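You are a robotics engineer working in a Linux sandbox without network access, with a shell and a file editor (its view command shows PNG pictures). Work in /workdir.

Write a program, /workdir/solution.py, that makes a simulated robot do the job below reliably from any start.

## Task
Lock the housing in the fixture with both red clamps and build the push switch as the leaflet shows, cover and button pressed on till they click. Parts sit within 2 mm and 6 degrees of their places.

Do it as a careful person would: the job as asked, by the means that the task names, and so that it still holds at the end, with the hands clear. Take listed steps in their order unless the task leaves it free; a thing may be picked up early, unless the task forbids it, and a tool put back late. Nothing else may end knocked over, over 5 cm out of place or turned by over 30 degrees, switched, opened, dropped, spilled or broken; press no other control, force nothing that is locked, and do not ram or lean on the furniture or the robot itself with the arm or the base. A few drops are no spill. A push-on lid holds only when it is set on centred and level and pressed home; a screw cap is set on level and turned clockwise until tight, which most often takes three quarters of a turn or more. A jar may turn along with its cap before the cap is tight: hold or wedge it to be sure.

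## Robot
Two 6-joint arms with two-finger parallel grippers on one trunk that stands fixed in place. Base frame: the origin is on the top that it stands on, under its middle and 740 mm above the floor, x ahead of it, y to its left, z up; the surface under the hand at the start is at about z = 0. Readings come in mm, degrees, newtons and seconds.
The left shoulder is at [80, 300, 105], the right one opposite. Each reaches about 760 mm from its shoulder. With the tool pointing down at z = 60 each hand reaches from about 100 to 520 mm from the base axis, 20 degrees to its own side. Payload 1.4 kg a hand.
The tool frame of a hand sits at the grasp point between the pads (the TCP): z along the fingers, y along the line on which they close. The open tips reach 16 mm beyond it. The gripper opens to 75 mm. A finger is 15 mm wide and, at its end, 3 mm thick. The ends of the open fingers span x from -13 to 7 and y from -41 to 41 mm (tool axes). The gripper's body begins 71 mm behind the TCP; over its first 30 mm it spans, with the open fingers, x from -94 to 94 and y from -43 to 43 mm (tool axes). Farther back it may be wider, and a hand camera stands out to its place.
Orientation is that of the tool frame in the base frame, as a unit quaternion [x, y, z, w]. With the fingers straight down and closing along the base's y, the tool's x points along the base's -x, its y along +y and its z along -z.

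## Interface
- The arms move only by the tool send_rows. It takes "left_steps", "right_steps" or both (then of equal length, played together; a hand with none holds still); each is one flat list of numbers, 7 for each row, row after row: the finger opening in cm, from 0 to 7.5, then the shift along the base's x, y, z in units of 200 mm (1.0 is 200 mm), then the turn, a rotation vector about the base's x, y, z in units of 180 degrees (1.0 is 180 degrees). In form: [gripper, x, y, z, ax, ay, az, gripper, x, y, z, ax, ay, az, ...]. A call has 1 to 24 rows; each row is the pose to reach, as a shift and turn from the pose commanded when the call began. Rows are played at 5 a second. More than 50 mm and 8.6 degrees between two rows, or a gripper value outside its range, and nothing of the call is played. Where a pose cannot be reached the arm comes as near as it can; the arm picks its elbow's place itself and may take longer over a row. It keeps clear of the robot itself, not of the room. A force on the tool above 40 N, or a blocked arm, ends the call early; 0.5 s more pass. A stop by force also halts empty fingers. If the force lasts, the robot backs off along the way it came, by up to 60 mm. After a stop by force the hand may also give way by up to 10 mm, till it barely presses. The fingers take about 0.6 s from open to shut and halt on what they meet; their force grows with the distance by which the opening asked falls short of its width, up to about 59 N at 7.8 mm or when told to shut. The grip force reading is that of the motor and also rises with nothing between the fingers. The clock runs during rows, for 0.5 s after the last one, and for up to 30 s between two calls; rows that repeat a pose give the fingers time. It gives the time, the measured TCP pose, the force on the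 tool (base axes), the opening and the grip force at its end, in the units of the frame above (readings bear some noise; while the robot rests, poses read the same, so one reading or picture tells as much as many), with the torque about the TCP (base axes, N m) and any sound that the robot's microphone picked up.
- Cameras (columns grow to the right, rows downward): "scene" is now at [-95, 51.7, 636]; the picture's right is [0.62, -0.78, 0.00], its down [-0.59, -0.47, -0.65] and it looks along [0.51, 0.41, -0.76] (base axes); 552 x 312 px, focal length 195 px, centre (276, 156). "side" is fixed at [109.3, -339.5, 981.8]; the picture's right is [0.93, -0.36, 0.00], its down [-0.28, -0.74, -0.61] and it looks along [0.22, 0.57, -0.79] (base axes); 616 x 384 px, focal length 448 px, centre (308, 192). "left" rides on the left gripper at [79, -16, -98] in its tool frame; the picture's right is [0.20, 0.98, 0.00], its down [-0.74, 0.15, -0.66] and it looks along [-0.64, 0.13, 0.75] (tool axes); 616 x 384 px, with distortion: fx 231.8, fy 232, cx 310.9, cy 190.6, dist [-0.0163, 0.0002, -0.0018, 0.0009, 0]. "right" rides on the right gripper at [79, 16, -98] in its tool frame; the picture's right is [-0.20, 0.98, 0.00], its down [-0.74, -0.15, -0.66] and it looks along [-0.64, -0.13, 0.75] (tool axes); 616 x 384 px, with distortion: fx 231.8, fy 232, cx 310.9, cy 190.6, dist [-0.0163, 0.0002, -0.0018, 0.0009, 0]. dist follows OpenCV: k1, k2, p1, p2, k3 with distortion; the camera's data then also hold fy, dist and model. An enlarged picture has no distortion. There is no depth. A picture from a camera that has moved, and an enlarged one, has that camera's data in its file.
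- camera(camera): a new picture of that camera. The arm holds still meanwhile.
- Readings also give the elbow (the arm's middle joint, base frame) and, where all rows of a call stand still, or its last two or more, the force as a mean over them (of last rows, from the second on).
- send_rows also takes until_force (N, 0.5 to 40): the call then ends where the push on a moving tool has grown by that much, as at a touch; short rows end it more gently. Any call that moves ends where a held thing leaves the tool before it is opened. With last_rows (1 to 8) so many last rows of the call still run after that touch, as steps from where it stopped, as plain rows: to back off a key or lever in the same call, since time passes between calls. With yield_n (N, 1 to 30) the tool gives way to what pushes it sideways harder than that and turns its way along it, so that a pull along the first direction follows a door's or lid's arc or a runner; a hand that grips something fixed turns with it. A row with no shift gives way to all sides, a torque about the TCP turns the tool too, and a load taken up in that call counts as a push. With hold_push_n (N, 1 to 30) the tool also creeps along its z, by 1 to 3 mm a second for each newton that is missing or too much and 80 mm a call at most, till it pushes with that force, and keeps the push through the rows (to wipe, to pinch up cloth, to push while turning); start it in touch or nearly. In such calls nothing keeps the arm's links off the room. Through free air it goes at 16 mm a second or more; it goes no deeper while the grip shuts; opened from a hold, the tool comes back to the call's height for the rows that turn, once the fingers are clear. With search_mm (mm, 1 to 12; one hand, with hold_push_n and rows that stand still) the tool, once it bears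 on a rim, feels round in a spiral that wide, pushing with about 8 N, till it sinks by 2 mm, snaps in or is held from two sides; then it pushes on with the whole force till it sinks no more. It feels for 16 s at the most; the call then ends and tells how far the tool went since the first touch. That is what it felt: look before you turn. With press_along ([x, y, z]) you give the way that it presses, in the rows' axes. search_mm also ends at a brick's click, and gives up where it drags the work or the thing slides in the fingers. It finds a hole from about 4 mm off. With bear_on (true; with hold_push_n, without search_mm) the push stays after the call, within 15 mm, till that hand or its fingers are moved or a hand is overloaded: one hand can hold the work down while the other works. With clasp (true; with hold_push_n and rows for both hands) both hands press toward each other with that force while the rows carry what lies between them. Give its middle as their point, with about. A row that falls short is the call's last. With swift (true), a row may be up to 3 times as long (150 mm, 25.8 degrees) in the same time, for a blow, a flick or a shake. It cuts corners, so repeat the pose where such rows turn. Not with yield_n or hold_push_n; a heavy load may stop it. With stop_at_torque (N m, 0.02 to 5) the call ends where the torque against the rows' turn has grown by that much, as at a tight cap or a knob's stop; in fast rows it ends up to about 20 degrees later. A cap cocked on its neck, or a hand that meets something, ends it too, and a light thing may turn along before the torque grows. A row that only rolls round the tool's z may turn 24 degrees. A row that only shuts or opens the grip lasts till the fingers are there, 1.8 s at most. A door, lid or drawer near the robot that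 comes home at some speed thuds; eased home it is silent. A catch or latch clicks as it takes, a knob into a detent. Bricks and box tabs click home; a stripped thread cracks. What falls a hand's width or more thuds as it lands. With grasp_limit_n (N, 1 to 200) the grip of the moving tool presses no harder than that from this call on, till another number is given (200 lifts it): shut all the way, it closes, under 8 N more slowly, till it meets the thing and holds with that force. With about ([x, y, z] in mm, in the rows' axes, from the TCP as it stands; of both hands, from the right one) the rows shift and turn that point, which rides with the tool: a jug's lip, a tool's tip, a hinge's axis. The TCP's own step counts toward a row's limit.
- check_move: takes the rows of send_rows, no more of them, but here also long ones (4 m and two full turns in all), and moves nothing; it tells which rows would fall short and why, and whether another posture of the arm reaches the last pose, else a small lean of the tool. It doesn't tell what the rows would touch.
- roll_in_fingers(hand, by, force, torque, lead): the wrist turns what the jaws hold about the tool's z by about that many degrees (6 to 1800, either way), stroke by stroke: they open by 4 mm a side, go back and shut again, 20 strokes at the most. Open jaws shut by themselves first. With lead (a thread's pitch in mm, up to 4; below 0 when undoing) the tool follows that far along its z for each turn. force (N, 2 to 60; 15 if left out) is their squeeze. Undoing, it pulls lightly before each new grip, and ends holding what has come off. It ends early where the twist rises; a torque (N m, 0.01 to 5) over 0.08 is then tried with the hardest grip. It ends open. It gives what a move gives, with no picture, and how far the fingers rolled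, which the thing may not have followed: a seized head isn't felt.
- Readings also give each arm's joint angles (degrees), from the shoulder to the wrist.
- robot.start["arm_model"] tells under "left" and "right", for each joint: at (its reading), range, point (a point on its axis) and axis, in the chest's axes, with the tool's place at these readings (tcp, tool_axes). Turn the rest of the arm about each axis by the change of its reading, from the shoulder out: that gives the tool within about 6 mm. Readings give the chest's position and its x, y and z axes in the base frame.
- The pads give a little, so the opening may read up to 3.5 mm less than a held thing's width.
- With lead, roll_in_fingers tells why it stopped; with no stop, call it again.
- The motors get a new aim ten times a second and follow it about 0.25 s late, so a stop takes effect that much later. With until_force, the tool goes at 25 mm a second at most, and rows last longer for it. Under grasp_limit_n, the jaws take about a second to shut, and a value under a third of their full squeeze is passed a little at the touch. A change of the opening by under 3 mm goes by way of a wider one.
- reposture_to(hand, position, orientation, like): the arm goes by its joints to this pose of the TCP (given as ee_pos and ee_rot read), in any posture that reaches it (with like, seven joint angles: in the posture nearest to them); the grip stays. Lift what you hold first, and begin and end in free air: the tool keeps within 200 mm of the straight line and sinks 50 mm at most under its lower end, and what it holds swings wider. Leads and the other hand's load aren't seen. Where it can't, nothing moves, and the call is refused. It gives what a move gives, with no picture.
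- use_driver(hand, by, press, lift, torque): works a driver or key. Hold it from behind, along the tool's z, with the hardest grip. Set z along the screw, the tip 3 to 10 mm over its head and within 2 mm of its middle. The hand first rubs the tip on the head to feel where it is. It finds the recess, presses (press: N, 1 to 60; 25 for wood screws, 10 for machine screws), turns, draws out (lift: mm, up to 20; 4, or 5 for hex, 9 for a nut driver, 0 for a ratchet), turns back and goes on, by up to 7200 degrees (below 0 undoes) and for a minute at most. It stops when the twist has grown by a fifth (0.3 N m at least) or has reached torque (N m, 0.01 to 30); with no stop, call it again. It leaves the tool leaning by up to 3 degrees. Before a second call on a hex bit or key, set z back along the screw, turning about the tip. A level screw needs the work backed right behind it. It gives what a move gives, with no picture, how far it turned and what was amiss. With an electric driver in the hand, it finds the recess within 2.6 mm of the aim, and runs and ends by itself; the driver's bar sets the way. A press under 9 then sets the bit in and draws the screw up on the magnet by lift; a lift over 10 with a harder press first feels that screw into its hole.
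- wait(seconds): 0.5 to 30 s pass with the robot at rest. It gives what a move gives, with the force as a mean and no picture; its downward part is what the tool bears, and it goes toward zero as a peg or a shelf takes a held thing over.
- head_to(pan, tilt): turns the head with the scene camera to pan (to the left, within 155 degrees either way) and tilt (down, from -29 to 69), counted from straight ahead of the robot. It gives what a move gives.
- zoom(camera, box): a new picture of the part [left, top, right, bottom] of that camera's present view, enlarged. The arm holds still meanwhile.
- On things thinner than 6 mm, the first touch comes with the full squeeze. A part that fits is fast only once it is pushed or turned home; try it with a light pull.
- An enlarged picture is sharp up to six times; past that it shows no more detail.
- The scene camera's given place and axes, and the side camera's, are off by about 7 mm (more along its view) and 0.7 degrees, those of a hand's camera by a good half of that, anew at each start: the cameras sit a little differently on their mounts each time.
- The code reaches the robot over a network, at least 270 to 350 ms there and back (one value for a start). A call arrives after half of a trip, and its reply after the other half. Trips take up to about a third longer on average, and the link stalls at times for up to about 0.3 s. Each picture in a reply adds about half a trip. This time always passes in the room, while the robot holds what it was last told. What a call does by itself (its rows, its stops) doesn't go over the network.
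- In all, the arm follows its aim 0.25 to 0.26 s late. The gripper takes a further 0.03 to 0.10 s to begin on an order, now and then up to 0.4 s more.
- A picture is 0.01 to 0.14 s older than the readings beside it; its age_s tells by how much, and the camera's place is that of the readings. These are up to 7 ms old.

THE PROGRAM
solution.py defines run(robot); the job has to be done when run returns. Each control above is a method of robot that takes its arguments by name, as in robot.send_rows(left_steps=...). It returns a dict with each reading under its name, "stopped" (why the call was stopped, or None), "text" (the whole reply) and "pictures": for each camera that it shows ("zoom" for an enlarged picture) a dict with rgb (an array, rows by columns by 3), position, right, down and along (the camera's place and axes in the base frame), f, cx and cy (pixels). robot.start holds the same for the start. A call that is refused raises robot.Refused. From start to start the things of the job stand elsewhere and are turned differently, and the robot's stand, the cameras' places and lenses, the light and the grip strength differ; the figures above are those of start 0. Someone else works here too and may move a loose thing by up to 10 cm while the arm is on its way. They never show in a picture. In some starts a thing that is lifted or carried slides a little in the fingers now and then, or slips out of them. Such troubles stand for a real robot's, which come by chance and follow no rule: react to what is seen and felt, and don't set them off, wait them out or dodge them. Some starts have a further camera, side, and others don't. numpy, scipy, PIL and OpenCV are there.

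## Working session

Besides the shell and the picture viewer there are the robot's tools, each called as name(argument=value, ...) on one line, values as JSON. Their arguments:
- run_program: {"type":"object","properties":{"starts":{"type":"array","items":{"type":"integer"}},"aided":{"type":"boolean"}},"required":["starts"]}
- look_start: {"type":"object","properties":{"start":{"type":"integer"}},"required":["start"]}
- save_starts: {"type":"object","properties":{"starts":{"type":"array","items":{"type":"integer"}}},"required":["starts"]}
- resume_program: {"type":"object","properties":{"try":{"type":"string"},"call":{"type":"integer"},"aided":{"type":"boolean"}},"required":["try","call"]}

Start 0 reads:
clock: 0.0
left_ee_pos: [397.7, 294.5, 122.2]
left_ee_rot: [-0.003, 1.0, -0.006, -0.007]
left_wrist_force: [-0.1, -0.5, -0.4]
left_torque: [-0.03, 0.01, 0.02]
left_opening: 75.1
left_gripper_force: 0.1
left_joint angles: [0.5, 25.4, 0.0, 74.2, 81.2, 89.3, 0.8]
left_elbow: [193.0, 298.2, 342.4]
right_ee_pos: [306.4, -295.6, 128.2]
right_ee_rot: [0.002, 1.0, 0.005, 0.0]
right_wrist_force: [0.5, 0.5, 0.0]
right_torque: [0.03, -0.03, 0.02]
right_opening: 74.8
right_gripper_force: 0.0
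right_joint angles: [0.5, 3.9, 0.0, 99.8, 76.2, 89.4, 0.7]
right_elbow: [99.1, -298.6, 369.0]
chest position: [0.0, -0.2, 105.0]
chest axes: [[1.0, 0.0, 0.0], [0.0, 1.0, 0.0], [0.0, 0.0, 1.0]]
head pan, tilt: [38.5, 49.2]
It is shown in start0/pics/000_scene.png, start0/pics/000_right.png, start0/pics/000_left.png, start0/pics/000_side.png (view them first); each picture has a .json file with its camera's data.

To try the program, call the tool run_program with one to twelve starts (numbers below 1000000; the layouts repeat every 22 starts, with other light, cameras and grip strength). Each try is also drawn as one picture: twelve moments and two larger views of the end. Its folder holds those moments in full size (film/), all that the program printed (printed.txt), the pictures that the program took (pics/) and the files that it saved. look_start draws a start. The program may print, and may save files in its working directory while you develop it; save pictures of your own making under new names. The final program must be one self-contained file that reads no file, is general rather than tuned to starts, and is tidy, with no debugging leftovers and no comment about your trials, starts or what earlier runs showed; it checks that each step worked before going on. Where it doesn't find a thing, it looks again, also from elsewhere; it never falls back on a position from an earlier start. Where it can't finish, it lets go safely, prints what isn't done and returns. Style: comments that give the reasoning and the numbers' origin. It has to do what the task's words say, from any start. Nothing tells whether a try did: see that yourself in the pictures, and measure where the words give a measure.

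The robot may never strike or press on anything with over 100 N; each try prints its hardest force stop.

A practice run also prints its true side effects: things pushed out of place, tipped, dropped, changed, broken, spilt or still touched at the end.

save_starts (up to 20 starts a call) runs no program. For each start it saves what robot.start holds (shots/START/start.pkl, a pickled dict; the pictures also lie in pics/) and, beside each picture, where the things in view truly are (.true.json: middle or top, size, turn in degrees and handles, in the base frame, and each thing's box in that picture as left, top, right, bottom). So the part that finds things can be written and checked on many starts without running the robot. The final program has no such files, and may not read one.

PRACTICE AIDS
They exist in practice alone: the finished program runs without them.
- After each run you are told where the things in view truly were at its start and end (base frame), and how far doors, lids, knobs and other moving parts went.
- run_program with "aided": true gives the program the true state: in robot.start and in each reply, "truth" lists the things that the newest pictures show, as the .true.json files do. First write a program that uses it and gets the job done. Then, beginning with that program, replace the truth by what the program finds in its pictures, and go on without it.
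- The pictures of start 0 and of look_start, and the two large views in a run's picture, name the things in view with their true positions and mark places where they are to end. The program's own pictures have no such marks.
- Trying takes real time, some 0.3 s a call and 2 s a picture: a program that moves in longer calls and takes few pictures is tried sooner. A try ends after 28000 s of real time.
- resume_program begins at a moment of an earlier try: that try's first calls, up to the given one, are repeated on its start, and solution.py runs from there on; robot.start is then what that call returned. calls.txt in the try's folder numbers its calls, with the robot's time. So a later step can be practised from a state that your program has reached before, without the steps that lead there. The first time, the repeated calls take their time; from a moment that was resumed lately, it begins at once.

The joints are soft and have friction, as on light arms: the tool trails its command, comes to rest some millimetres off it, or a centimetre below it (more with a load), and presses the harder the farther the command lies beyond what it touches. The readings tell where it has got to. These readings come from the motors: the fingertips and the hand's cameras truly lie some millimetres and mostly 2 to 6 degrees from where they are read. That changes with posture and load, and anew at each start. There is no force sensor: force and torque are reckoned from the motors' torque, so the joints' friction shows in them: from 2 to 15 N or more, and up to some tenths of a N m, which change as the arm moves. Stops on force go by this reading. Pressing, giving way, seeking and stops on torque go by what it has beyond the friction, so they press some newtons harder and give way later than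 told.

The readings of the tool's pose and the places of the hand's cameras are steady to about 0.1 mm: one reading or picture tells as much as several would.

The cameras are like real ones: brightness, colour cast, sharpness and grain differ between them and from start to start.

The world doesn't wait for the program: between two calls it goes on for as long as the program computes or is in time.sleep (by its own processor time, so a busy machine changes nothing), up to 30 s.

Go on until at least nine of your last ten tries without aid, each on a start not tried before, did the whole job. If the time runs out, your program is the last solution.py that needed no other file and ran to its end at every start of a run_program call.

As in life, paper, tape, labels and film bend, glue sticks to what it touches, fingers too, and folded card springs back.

```bash
cd /workdir; ls -laR . | head -60; cat start0/pics/*.json; nproc; free -g; python3 -c "import cv2, scipy, numpy; print(cv2.__version__, scipy.__version__, numpy.__version__)"
```

```text
.:
total 16
drwxr-xr-x  4 agent agent 4096 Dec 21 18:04 .
drwxr-xr-x 22 root  root  4096 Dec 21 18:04 ..
drwxr-xr-x  2 agent agent 4096 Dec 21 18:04 pics
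drwxr-xr-x  3 agent agent 4096 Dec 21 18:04 start0

./pics:
total 8
drwxr-xr-x 2 agent agent 4096 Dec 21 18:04 .
drwxr-xr-x 4 agent agent 4096 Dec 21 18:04 ..

./start0:
total 12
drwxr-xr-x 3 agent agent 4096 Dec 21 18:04 .
drwxr-xr-x 4 agent agent 4096 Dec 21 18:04 ..
drwxr-xr-x 2 agent agent 4096 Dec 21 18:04 pics

./start0/pics:
total 1212
drwxr-xr-x 2 agent agent   4096 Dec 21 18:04 .
drwxr-xr-x 3 agent agent   4096 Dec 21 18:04 ..
-rw-r--r-- 1 agent agent    275 Jan  1  1970 000_left.json
-rw-r--r-- 1 agent agent 327949 Jan  1  1970 000_left.png
-rw-r--r-- 1 agent agent    276 Jan  1  1970 000_right.json
-rw-r--r-- 1 agent agent 269766 Jan  1  1970 000_right.png
-rw-r--r-- 1 agent agent    193 Jan  1  1970 000_scene.json
-rw-r--r-- 1 agent agent 250113 Jan  1  1970 000_scene.png
-rw-r--r-- 1 agent agent    195 Jan  1  1970 000_side.json
-rw-r--r-- 1 agent agent 357199 Jan  1  1970 000_side.png
{"position": [321.1, 278.9, 221.4], "right": [-0.2095, 0.9778, -0.0072], "down": [0.7465, 0.1646, 0.6448], "along": [0.6317, 0.1297, -0.7644], "f": 231.8, "cx": 310.9, "cy": 190.6, "fy": 232.0, "dist": [-0.0163, 0.0002, -0.0018, 0.0009, 0], "model": "radial", "age_s": 0.025}{"position": [227.0, -279.7, 226.2], "right": [0.2059, 0.9786, 0.0112], "down": [0.7382, -0.1628, 0.6545], "along": [0.6423, -0.1264, -0.7559], "f": 231.8, "cx": 310.9, "cy": 190.6, "fy": 232.0, "dist": [-0.0163, 0.0002, -0.0018, 0.0009, 0], "model": "radial", "age_s": 0.039}{"position": [-95.0, 51.7, 636.0], "right": [0.6224, -0.7827, 0.0], "down": [-0.5925, -0.4712, -0.6534], "along": [0.5114, 0.4067, -0.757], "f": 195.2, "cx": 276.0, "cy": 156.0, "age_s": 0.035}{"position": [109.3, -339.5, 981.8], "right": [0.9348, -0.3551, 0.0], "down": [-0.2807, -0.739, -0.6124], "along": [0.2175, 0.5725, -0.7905], "f":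 448.5, "cx": 308.0, "cy": 192.0, "age_s": 0.038}2
               total        used        free      shared  buff/cache   available
Mem:               3           0           3           0           0           3
Swap:              0           0           0
4.12.0 1.16.1 2.3.5
```

View /workdir/start0/pics/000_scene.png

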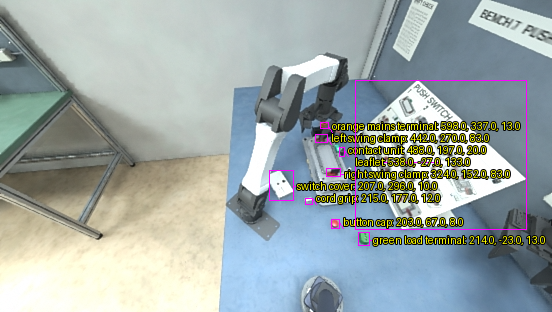

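View /workdir/start0/pics/000_side.png

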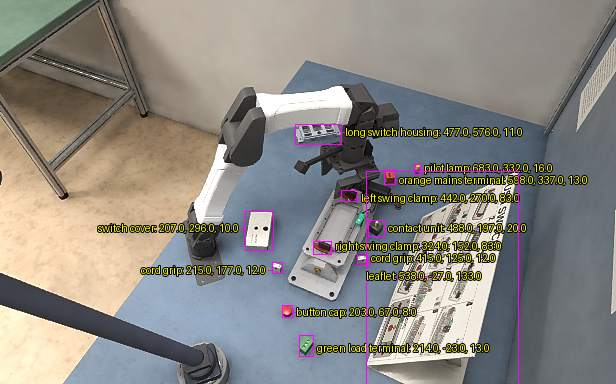

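View /workdir/start0/pics/000_left.png

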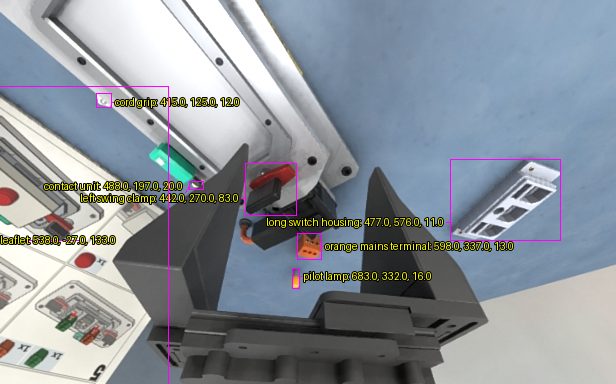

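View /workdir/start0/pics/000_right.png

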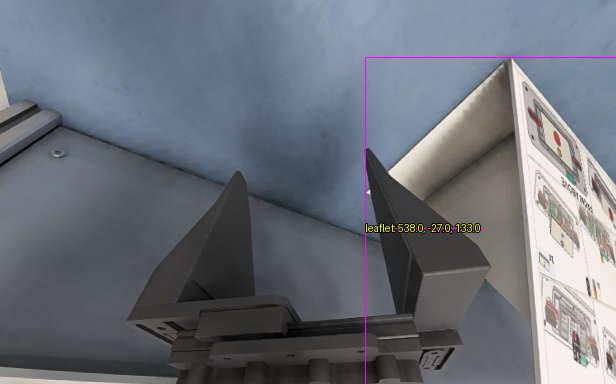

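save_starts(starts=[0,1,2,3,4,5,6,7,8,9,10,11,12,13,14,15,16,17,18,19])

```text
shots/0: start.pkl, pics/000_scene.true.json, pics/000_right.true.json, pics/000_left.true.json, pics/000_side.true.json
shots/1: start.pkl, pics/000_scene.true.json, pics/000_right.true.json, pics/000_left.true.json, pics/000_side.true.json
shots/2: start.pkl, pics/000_scene.true.json, pics/000_right.true.json, pics/000_left.true.json, pics/000_side.true.json
shots/3: start.pkl, pics/000_scene.true.json, pics/000_right.true.json, pics/000_left.true.json, pics/000_side.true.json
shots/4: start.pkl, pics/000_scene.true.json, pics/000_right.true.json, pics/000_left.true.json, pics/000_side.true.json
shots/5: start.pkl, pics/000_scene.true.json, pics/000_right.true.json, pics/000_left.true.json, pics/000_side.true.json
shots/6: start.pkl, pics/000_scene.true.json, pics/000_right.true.json, pics/000_left.true.json, pics/000_side.true.json
shots/7: start.pkl, pics/000_scene.true.json, pics/000_right.true.json, pics/000_left.true.json, pics/000_side.true.json
shots/8: start.pkl, pics/000_scene.true.json, pics/000_right.true.json, pics/000_left.true.json, pics/000_side.true.json
shots/9: start.pkl, pics/000_scene.true.json, pics/000_right.true.json, pics/000_left.true.json, pics/000_side.true.json
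shots/10: start.pkl, pics/000_scene.true.json, pics/000_right.true.json, pics/000_left.true.json, pics/000_side.true.json
shots/11: start.pkl, pics/000_scene.true.json, pics/000_right.true.json, pics/000_left.true.json, pics/000_side.true.json
shots/12: start.pkl, pics/000_scene.true.json, pics/000_right.true.json, pics/000_left.true.json, pics/000_side.true.json
shots/13: start.pkl, pics/000_scene.true.json, pics/000_right.true.json, pics/000_left.true.json, pics/000_side.true.json
shots/14: start.pkl, pics/000_scene.true.json, pics/000_right.true.json, pics/000_left.true.json, pics/000_side.true.json
shots/15: start.pkl, pics/000_scene.true.json, pics/000_right.true.json, pics/000_left.true.json, pics/000_side.true.json
shots/16: start.pkl, pics/000_scene.true.json, pics/000_right.true.json, pics/000_left.true.json, pics/000_side.true.json
shots/17: start.pkl, pics/000_scene.true.json, pics/000_right.true.json, pics/000_left.true.json, pics/000_side.true.json
shots/18: start.pkl, pics/000_scene.true.json, pics/000_right.true.json, pics/000_left.true.json, pics/000_side.true.json
shots/19: start.pkl, pics/000_scene.true.json, pics/000_right.true.json, pics/000_left.true.json, pics/000_side.true.json
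```

look_start(start=1)

```text
clock: 0.0
left_ee_pos: [398.3, 294.4, 123.0]
left_ee_rot: [-0.003, 1.0, -0.005, -0.005]
left_wrist_force: [-0.6, 0.6, 0.2]
left_torque: [0.0, -0.03, 0.0]
left_opening: 75.0
left_gripper_force: 0.1
left_joint angles: [0.5, 25.4, 0.0, 74.0, 81.2, 89.4, 0.9]
left_elbow: [192.4, 300.0, 343.4]
right_ee_pos: [310.8, -294.8, 183.1]
right_ee_rot: [0.001, 0.967, 0.007, 0.256]
right_wrist_force: [-0.3, -0.2, -0.4]
right_torque: [0.0, 0.02, -0.01]
right_opening: 74.8
right_gripper_force: 0.0
right_joint angles: [0.8, -20.9, 0.0, 110.5, 60.8, 89.6, 1.0]
right_elbow: [-12.6, -302.9, 350.2]
chest position: [0.1, 0.1, 105.1]
chest axes: [[1.0, 0.0, 0.0], [0.0, 1.0, 0.0], [0.0, 0.0, 1.0]]
head pan, tilt: [10.1, 52.2]
pictures: runs/002_start1/pics/000_scene.png, runs/002_start1/pics/000_right.png, runs/002_start1/pics/000_left.png, runs/002_start1/pics/000_side.png
```

save_starts(starts=[20,21,22,23,24,25])

```text
shots/20: start.pkl, pics/000_scene.true.json, pics/000_right.true.json, pics/000_left.true.json, pics/000_side.true.json
shots/21: start.pkl, pics/000_scene.true.json, pics/000_right.true.json, pics/000_left.true.json, pics/000_side.true.json
shots/22: start.pkl, pics/000_scene.true.json, pics/000_right.true.json, pics/000_left.true.json, pics/000_side.true.json
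shots/23: start.pkl, pics/000_scene.true.json, pics/000_right.true.json, pics/000_left.true.json, pics/000_side.true.json
shots/24: start.pkl, pics/000_scene.true.json, pics/000_right.true.json, pics/000_left.true.json, pics/000_side.true.json
shots/25: start.pkl, pics/000_scene.true.json, pics/000_right.true.json, pics/000_left.true.json, pics/000_side.true.json
```

```bash
cd /workdir; ls shots/0 shots/0/pics; cat shots/0/pics/000_side.true.json; echo; python3 -c "
import pickle
d=pickle.load(open('shots/0/start.pkl','rb'))
for k,v in d.items():
    if k=='pictures':
        for c,p in v.items(): print(c,{a:(b.shape if hasattr(b,'shape') and b.size>10 else b) for a,b in p.items()})
    else: print(k,repr(v))
"
```

```text
shots/0:
pics
start.pkl

shots/0/pics:
000_left.json
000_left.png
000_left.true.json
000_right.json
000_right.png
000_right.true.json
000_scene.json
000_scene.png
000_scene.true.json
000_side.json
000_side.png
000_side.true.json
{"time_s": 0.0, "things": [{"name": "long switch housing", "centre": [477.0, 576.0, 11.0], "size": [132.0, 56.0, 22.0], "yaw": 173.0, "tilt": 0, "foot_top_z": [0.0, 22.0], "box": [295, 124, 341, 144]}, {"name": "orange mains terminal", "centre": [598.0, 337.0, 13.0], "size": [22.0, 29.0, 25.0], "yaw": 164.0, "tilt": 0, "foot_top_z": [0.0, 25.0], "box": [384, 170, 395, 184]}, {"name": "green load terminal", "centre": [214.0, -23.0, 13.0], "size": [22.0, 29.0, 25.0], "yaw": -57.0, "tilt": 0, "foot_top_z": [0.0, 25.0], "box": [299, 335, 313, 356]}, {"name": "contact unit", "centre": [488.0, 197.0, 20.0], "size": [26.0, 29.0, 39.0], "yaw": -150.0, "tilt": 0, "foot_top_z": [0.0, 39.0], "box": [368, 220, 384, 236]}, {"name": "cord grip", "centre": [415.0, 125.0, 12.0], "size": [22.0, 9.0, 24.0], "yaw": 173.0, "tilt": 0, "foot_top_z":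 [0.0, 24.0], "box": [357, 255, 367, 265]}, {"name": "cord grip", "centre": [215.0, 177.0, 12.0], "size": [22.0, 9.0, 24.0], "yaw": -44.0, "tilt": 0, "foot_top_z": [0.0, 24.0], "box": [272, 262, 282, 273]}, {"name": "pilot lamp", "centre": [683.0, 332.0, 16.0], "size": [12.0, 12.0, 32.0], "yaw": 21.0, "tilt": 0, "foot_top_z": [0.0, 32.0], "box": [414, 164, 420, 174]}, {"name": "switch cover", "centre": [207.0, 296.0, 10.0], "size": [104.0, 56.0, 19.0], "yaw": -114.0, "tilt": 0, "foot_top_z": [0.0, 19.0], "box": [245, 211, 273, 250]}, {"name": "button cap", "centre": [203.0, 67.0, 8.0], "size": [24.0, 24.0, 15.0], "yaw": 105.0, "tilt": 0, "foot_top_z": [0.0, 15.0], "box": [282, 305, 292, 317]}, {"name": "left swing clamp", "centre": [442.0, 270.0, 83.0], "handles": [[443.0, 268.0, 91.0]], "moves": "turns", "axis": [0.0, 0.0, 1.0], "pivot": [444.0, 267.0, 71.0], "now": 0.0, "shut_open": [90.0, 0.0], "box": [341, 190, 357, 201]}, {"name": "right swing clamp", "centre": [324.0, 152.0, 83.0], "handles": [[326.0, 151.0, 91.0]], "moves": "turns", "axis": [0.0, 0.0, -1.0], "pivot": [327.0, 150.0, 71.0], "now": 0.0, "shut_open": [90.0, 0.0], "box": [313, 241, 331, 254]}, {"name": "leaflet", "centre": [538.0, -27.0, 133.0], "size": [420.0, 193.0, 265.0], "yaw": -136.0, "tilt": 0, "foot_top_z": [0.0, 265.0], "box": [366, 171, 518, 384]}]}
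stopped None
text 'clock: 0.0\nleft_ee_pos: [397.7, 294.5, 122.2]\nleft_ee_rot: [-0.003, 1.0, -0.006, -0.007]\nleft_wrist_force: [-0.1, -0.5, -0.4]\nleft_torque: [-0.03, 0.01, 0.02]\nleft_opening: 75.1\nleft_gripper_force: 0.1\nleft_joint angles: [0.5, 25.4, 0.0, 74.2, 81.2, 89.3, 0.8]\nleft_elbow: [193.0, 298.2, 342.4]\nright_ee_pos: [306.4, -295.6, 128.2]\nright_ee_rot: [0.002, 1.0, 0.005, 0.0]\nright_wrist_force: [0.5, 0.5, 0.0]\nright_torque: [0.03, -0.03, 0.02]\nright_opening: 74.8\nright_gripper_force: 0.0\nright_joint angles: [0.5, 3.9, 0.0, 99.8, 76.2, 89.4, 0.7]\nright_elbow: [99.1, -298.6, 369.0]\nchest position: [0.0, -0.2, 105.0]\nchest axes: [[1.0, 0.0, 0.0], [0.0, 1.0, 0.0], [0.0, 0.0, 1.0]]\nhead pan, tilt: [38.5, 49.2]'
clock 0.0
left_ee_pos [397.7, 294.5, 122.2]
left_ee_rot [-0.003, 1.0, -0.006, -0.007]
left_wrist_force [-0.1, -0.5, -0.4]
left_torque [-0.03, 0.01, 0.02]
left_opening 75.1
left_gripper_force 0.1
left_joint angles [0.5, 25.4, 0.0, 74.2, 81.2, 89.3, 0.8]
left_elbow [193.0, 298.2, 342.4]
right_ee_pos [306.4, -295.6, 128.2]
right_ee_rot [0.002, 1.0, 0.005, 0.0]
right_wrist_force [0.5, 0.5, 0.0]
right_torque [0.03, -0.03, 0.02]
right_opening 74.8
right_gripper_force 0.0
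right_joint angles [0.5, 3.9, 0.0, 99.8, 76.2, 89.4, 0.7]
right_elbow [99.1, -298.6, 369.0]
chest position [0.0, -0.2, 105.0]
chest axes [[1.0, 0.0, 0.0], [0.0, 1.0, 0.0], [0.0, 0.0, 1.0]]
head pan, tilt [38.5, 49.2]
scene {'position': array([-95. ,  51.7, 636. ]), 'right': array([ 0.6224, -0.7827,  0.    ]), 'down': array([-0.5925, -0.4712, -0.6534]), 'along': array([ 0.5114,  0.4067, -0.757 ]), 'f': 195.2, 'cx': 276.0, 'cy': 156.0, 'age_s': 0.035, 'rgb': (312, 552, 3)}
right {'position': array([ 227. , -279.7,  226.2]), 'right': array([0.2059, 0.9786, 0.0112]), 'down': array([ 0.7382, -0.1628,  0.6545]), 'along': array([ 0.6423, -0.1264, -0.7559]), 'f': 231.8, 'cx': 310.9, 'cy': 190.6, 'fy': 232.0, 'dist': array([-0.0163,  0.0002, -0.0018,  0.0009,  0.    ]), 'model': 'radial', 'age_s': 0.039, 'rgb': (384, 616, 3)}
left {'position': array([321.1, 278.9, 221.4]), 'right': array([-0.2095,  0.9778, -0.0072]), 'down': array([0.7465, 0.1646, 0.6448]), 'along': array([ 0.6317,  0.1297, -0.7644]), 'f': 231.8, 'cx': 310.9, 'cy': 190.6, 'fy': 232.0, 'dist': array([-0.0163,  0.0002, -0.0018,  0.0009,  0.    ]), 'model': 'radial', 'age_s': 0.025, 'rgb': (384, 616, 3)}
side {'position': array([ 109.3, -339.5,  981.8]), 'right': array([ 0.9348, -0.3551,  0.    ]), 'down': array([-0.2807, -0.739 , -0.6124]), 'along': array([ 0.2175,  0.5725, -0.7905]), 'f': 448.5, 'cx': 308.0, 'cy': 192.0, 'age_s': 0.038, 'rgb': (384, 616, 3)}
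arm_model {'left': {'at': [0.49, 25.4, 0.0, 74.17, 81.16, 89.31, 0.83], 'range': [[-148.0, 173.0], [-88.0, 118.0], [0.0, 0.0], [2.0, 175.0], [-88.0, 88.0], [2.0, 178.0], [-118.0, 118.0]], 'point': [[60.0, 300.0, -40.9], [80.0, 299.8, 0.0], [80.0, 299.8, 0.0], [193.2, 298.8, 238.5], [444.8, 296.7, 256.9], [483.3, 296.3, 182.4], [443.4, 296.3, 147.6]], 'axis': [[0.0, 0.0, -1.0], [0.0086, 1.0, 0.0], [0.0, 0.0, 0.0], [0.0086, 1.0, 0.0], [0.0086, 1.0, 0.0], [0.9999, -0.0086, -0.0129], [0.013, 0.0119, 0.9998]], 'slides': [False, False, False, False, False, False, False], 'tcp': [397.7, 294.5, 17.2], 'tool_axes': [[-0.9999, -0.0059, 0.0131], [-0.006, 0.9999, -0.0118], [-0.013, -0.0119, -0.9998]]}, 'right': {'at': [0.5, 3.93, 0.0, 99.82, 76.22, 89.45, 0.72], 'range': [[-148.0, 173.0], [-88.0, 118.0], [0.0, 0.0], [2.0, 175.0], [-88.0, 88.0], [2.0, 178.0], [-118.0, 118.0]], 'point': [[60.0, -300.0, -40.9], [80.0, -299.8, 0.0], [80.0, -299.8, 0.0], [98.1, -299.6, 263.4], [350.3, -297.4, 263.5], [389.9, -297.1, 189.5], [350.4, -297.1, 154.2]], 'axis': [[0.0, 0.0, 1.0], [-0.0087, 1.0, 0.0], [0.0, 0.0, 0.0], [-0.0087, 1.0, 0.0], [-0.0087, 1.0, 0.0], [-1.0, -0.0087, -0.0005], [0.0004, 0.0096, -1.0]], 'slides': [False, False, False, False, False, False, False], 'tcp': [306.4, -295.7, 23.2], 'tool_axes': [[-1.0, 0.0039, -0.0004], [0.0039, 0.9999, 0.0096], [0.0004, 0.0096, -1.0]]}}
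```

View /workdir/runs/002_start1/pics/000_scene.png

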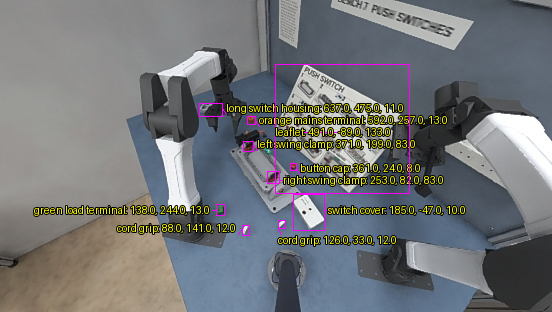

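View /workdir/runs/002_start1/pics/000_side.png

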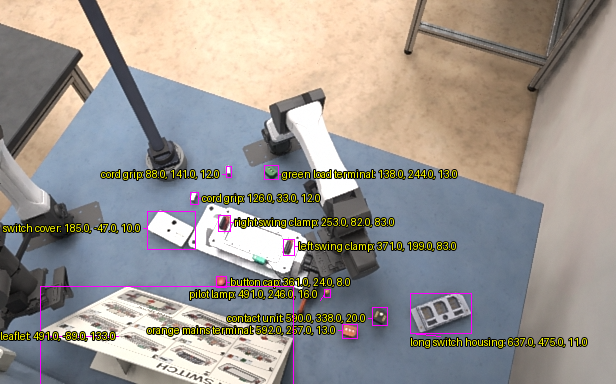

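```bash
cd /workdir; cat > tab.py <<'E'
import json,glob,pickle,sys
for s in range(26):
    d=pickle.load(open(f'shots/{s}/start.pkl','rb'))
    T={}
    for f in glob.glob(f'shots/{s}/pics/*.true.json'):
        for t in json.load(open(f))['things']:
            T[(t['name'],tuple(t['centre']))]=t
    print('==',s,[k for k in ('scene','side','left','right') if k in d], d['head pan, tilt'], d['left_ee_pos'], d['right_ee_pos'], d['scene']['position'], d['scene']['f'], d['left']['f'])
    for k in sorted(T):
        t=T[k]
        print('   ',t['name'],t['centre'],t.get('size'),t.get('yaw'),t.get('pivot',''),t.get('now',''))
E
python3 tab.py
```

```text
Traceback (most recent call last):
  File "/workdir/tab.py", line 8, in <module>
    print('==',s,[k for k in ('scene','side','left','right') if k in d], d['head pan, tilt'], d['left_ee_pos'], d['right_ee_pos'], d['scene']['position'], d['scene']['f'], d['left']['f'])
                                                                                                                                   ~^^^^^^^^^
KeyError: 'scene'
```

```bash
cd /workdir; cat > solution.py <<'E'
import numpy as np
def run(robot):
    print(dir(robot))
    r=robot.head_to(pan=-5,tilt=40)
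    print(r.keys())
    r=robot.camera(camera="scene")
    print(r.keys(), r['text'])
    p=r['pictures']['scene']
    def px(P):
        d=np.array(P)-p['position']
        return p['cx']+p['f']*d@p['right']/(d@p['along']), p['cy']+p['f']*d@p['down']/(d@p['along'])
    u,v=px([538,-27,133])
    u=int(u);v=int(v)
    r=robot.zoom(camera="scene",box=[u-80,v-60,u+80,v+60])
    print(r['text'], {k:(v if k!='rgb' else v.shape) for k,v in r['pictures']['zoom'].items()})
    for dx in (-40,0,40):
        for dy in (-25,20):
            robot.zoom(camera="scene",box=[u+dx-46,v+dy-26,u+dx+46,v+dy+26])
    u,v=px([385,210,70])
    u=int(u);v=int(v)
    robot.zoom(camera="scene",box=[u-60,v-40,u+60,v+40])
    robot.zoom(camera="side",box=[270,170,410,310])
E
```

```text
(no output)
```

run_program(starts=[0], aided=true)

```text
start 0: the program ran to its end; ended at 6 s after 11 calls; force stops 0; side effects: none; picture: runs/004_start0/film.png
truly, at the start (base frame, mm): long switch housing middle [477.0, 576.0, 11.0], turned 173.0 degrees; orange mains terminal middle [598.0, 337.0, 13.0], turned 164.0 degrees; green load terminal middle [214.0, -23.0, 13.0], turned -57.0 degrees; contact unit middle [488.0, 197.0, 20.0], turned -150.0 degrees; cord grip middle [415.0, 125.0, 12.0], turned 173.0 degrees; cord grip middle [215.0, 177.0, 12.0], turned -44.0 degrees; pilot lamp middle [683.0, 332.0, 16.0], turned 21.0 degrees; switch cover middle [207.0, 296.0, 10.0], turned -114.0 degrees; button cap middle [203.0, 67.0, 8.0], turned 105.0 degrees; left swing clamp middle [442.0, 270.0, 83.0], turned to 0.0 degrees (shut 90.0, open 0.0); right swing clamp middle [324.0, 152.0, 83.0], turned to 0.0 degrees (shut 90.0, open 0.0); leaflet middle [538.0,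 -27.0, 133.0], turned -136.0 degrees
truly, at the end (base frame, mm): long switch housing middle [477.0, 576.0, 11.0], turned 173.0 degrees; orange mains terminal middle [598.0, 337.0, 13.0], turned 164.0 degrees; green load terminal middle [214.0, -23.0, 13.0], turned -57.0 degrees; contact unit middle [488.0, 197.0, 20.0], turned -150.0 degrees; cord grip middle [415.0, 125.0, 12.0], turned 173.0 degrees; cord grip middle [215.0, 177.0, 12.0], turned -44.0 degrees; pilot lamp middle [683.0, 332.0, 16.0], turned 21.0 degrees; switch cover middle [207.0, 296.0, 10.0], turned -114.0 degrees; button cap middle [203.0, 67.0, 8.0], turned 105.0 degrees; left swing clamp middle [442.0, 270.0, 83.0], turned to 0.0 degrees (shut 90.0, open 0.0); right swing clamp middle [324.0, 152.0, 83.0], turned to 0.0 degrees (shut 90.0, open 0.0); leaflet middle [538.0, -27.0, 133.0], turned -136.0 degrees
truly, parts that move: left swing clamp turns from 90 (shut) to 0 (open) degrees: 0 at the start, 0 to 0 on the way, 0 at the end; right swing clamp turns from 90 (shut) to 0 (open) degrees: 0 at the start, 0 to 0 on the way, 0 at the end
['Refused', '__class__', '__delattr__', '__dict__', '__dir__', '__doc__', '__eq__', '__firstlineno__', '__format__', '__ge__', '__getattr__', '__getattribute__', '__getstate__', '__gt__', '__hash__', '__init__', '__init_subclass__', '__le__', '__lt__', '__module__', '__ne__', '__new__', '__reduce__', '__reduce_ex__', '__repr__', '__setattr__', '__sizeof__', '__static_attributes__', '__str__', '__subclasshook__', '__weakref__', '_answer', '_n', 'start']
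dict_keys(['stopped', 'text', 'clock', 'left_ee_pos', 'left_ee_rot', 'left_wrist_force', 'left_torque', 'left_opening', 'left_gripper_force', 'left_joint angles', 'left_elbow', 'right_ee_pos', 'right_ee_rot', 'right_wrist_force', 'right_torque', 'right_opening', 'right_gripper_force', 'right_joint angles', 'right_elbow', 'chest position', 'chest axes', 'head pan, tilt', 'truth', 'pictures'])
dict_keys(['stopped', 'text', 'taken', 'truth', 'pictures']) taken
2.60 times; it has an f, cx and cy of its own {'position': array([-69.1,  -7.7, 650. ]), 'right': array([-0.0849, -0.9964,  0.    ]), 'down': array([-0.6409,  0.0546, -0.7657]), 'along': array([ 0.7629, -0.065 , -0.6432]), 'f': 507.5, 'cx': 296.8, 'cy': 153.4, 'age_s': 0.056, 'rgb': (312, 552, 3)}
```

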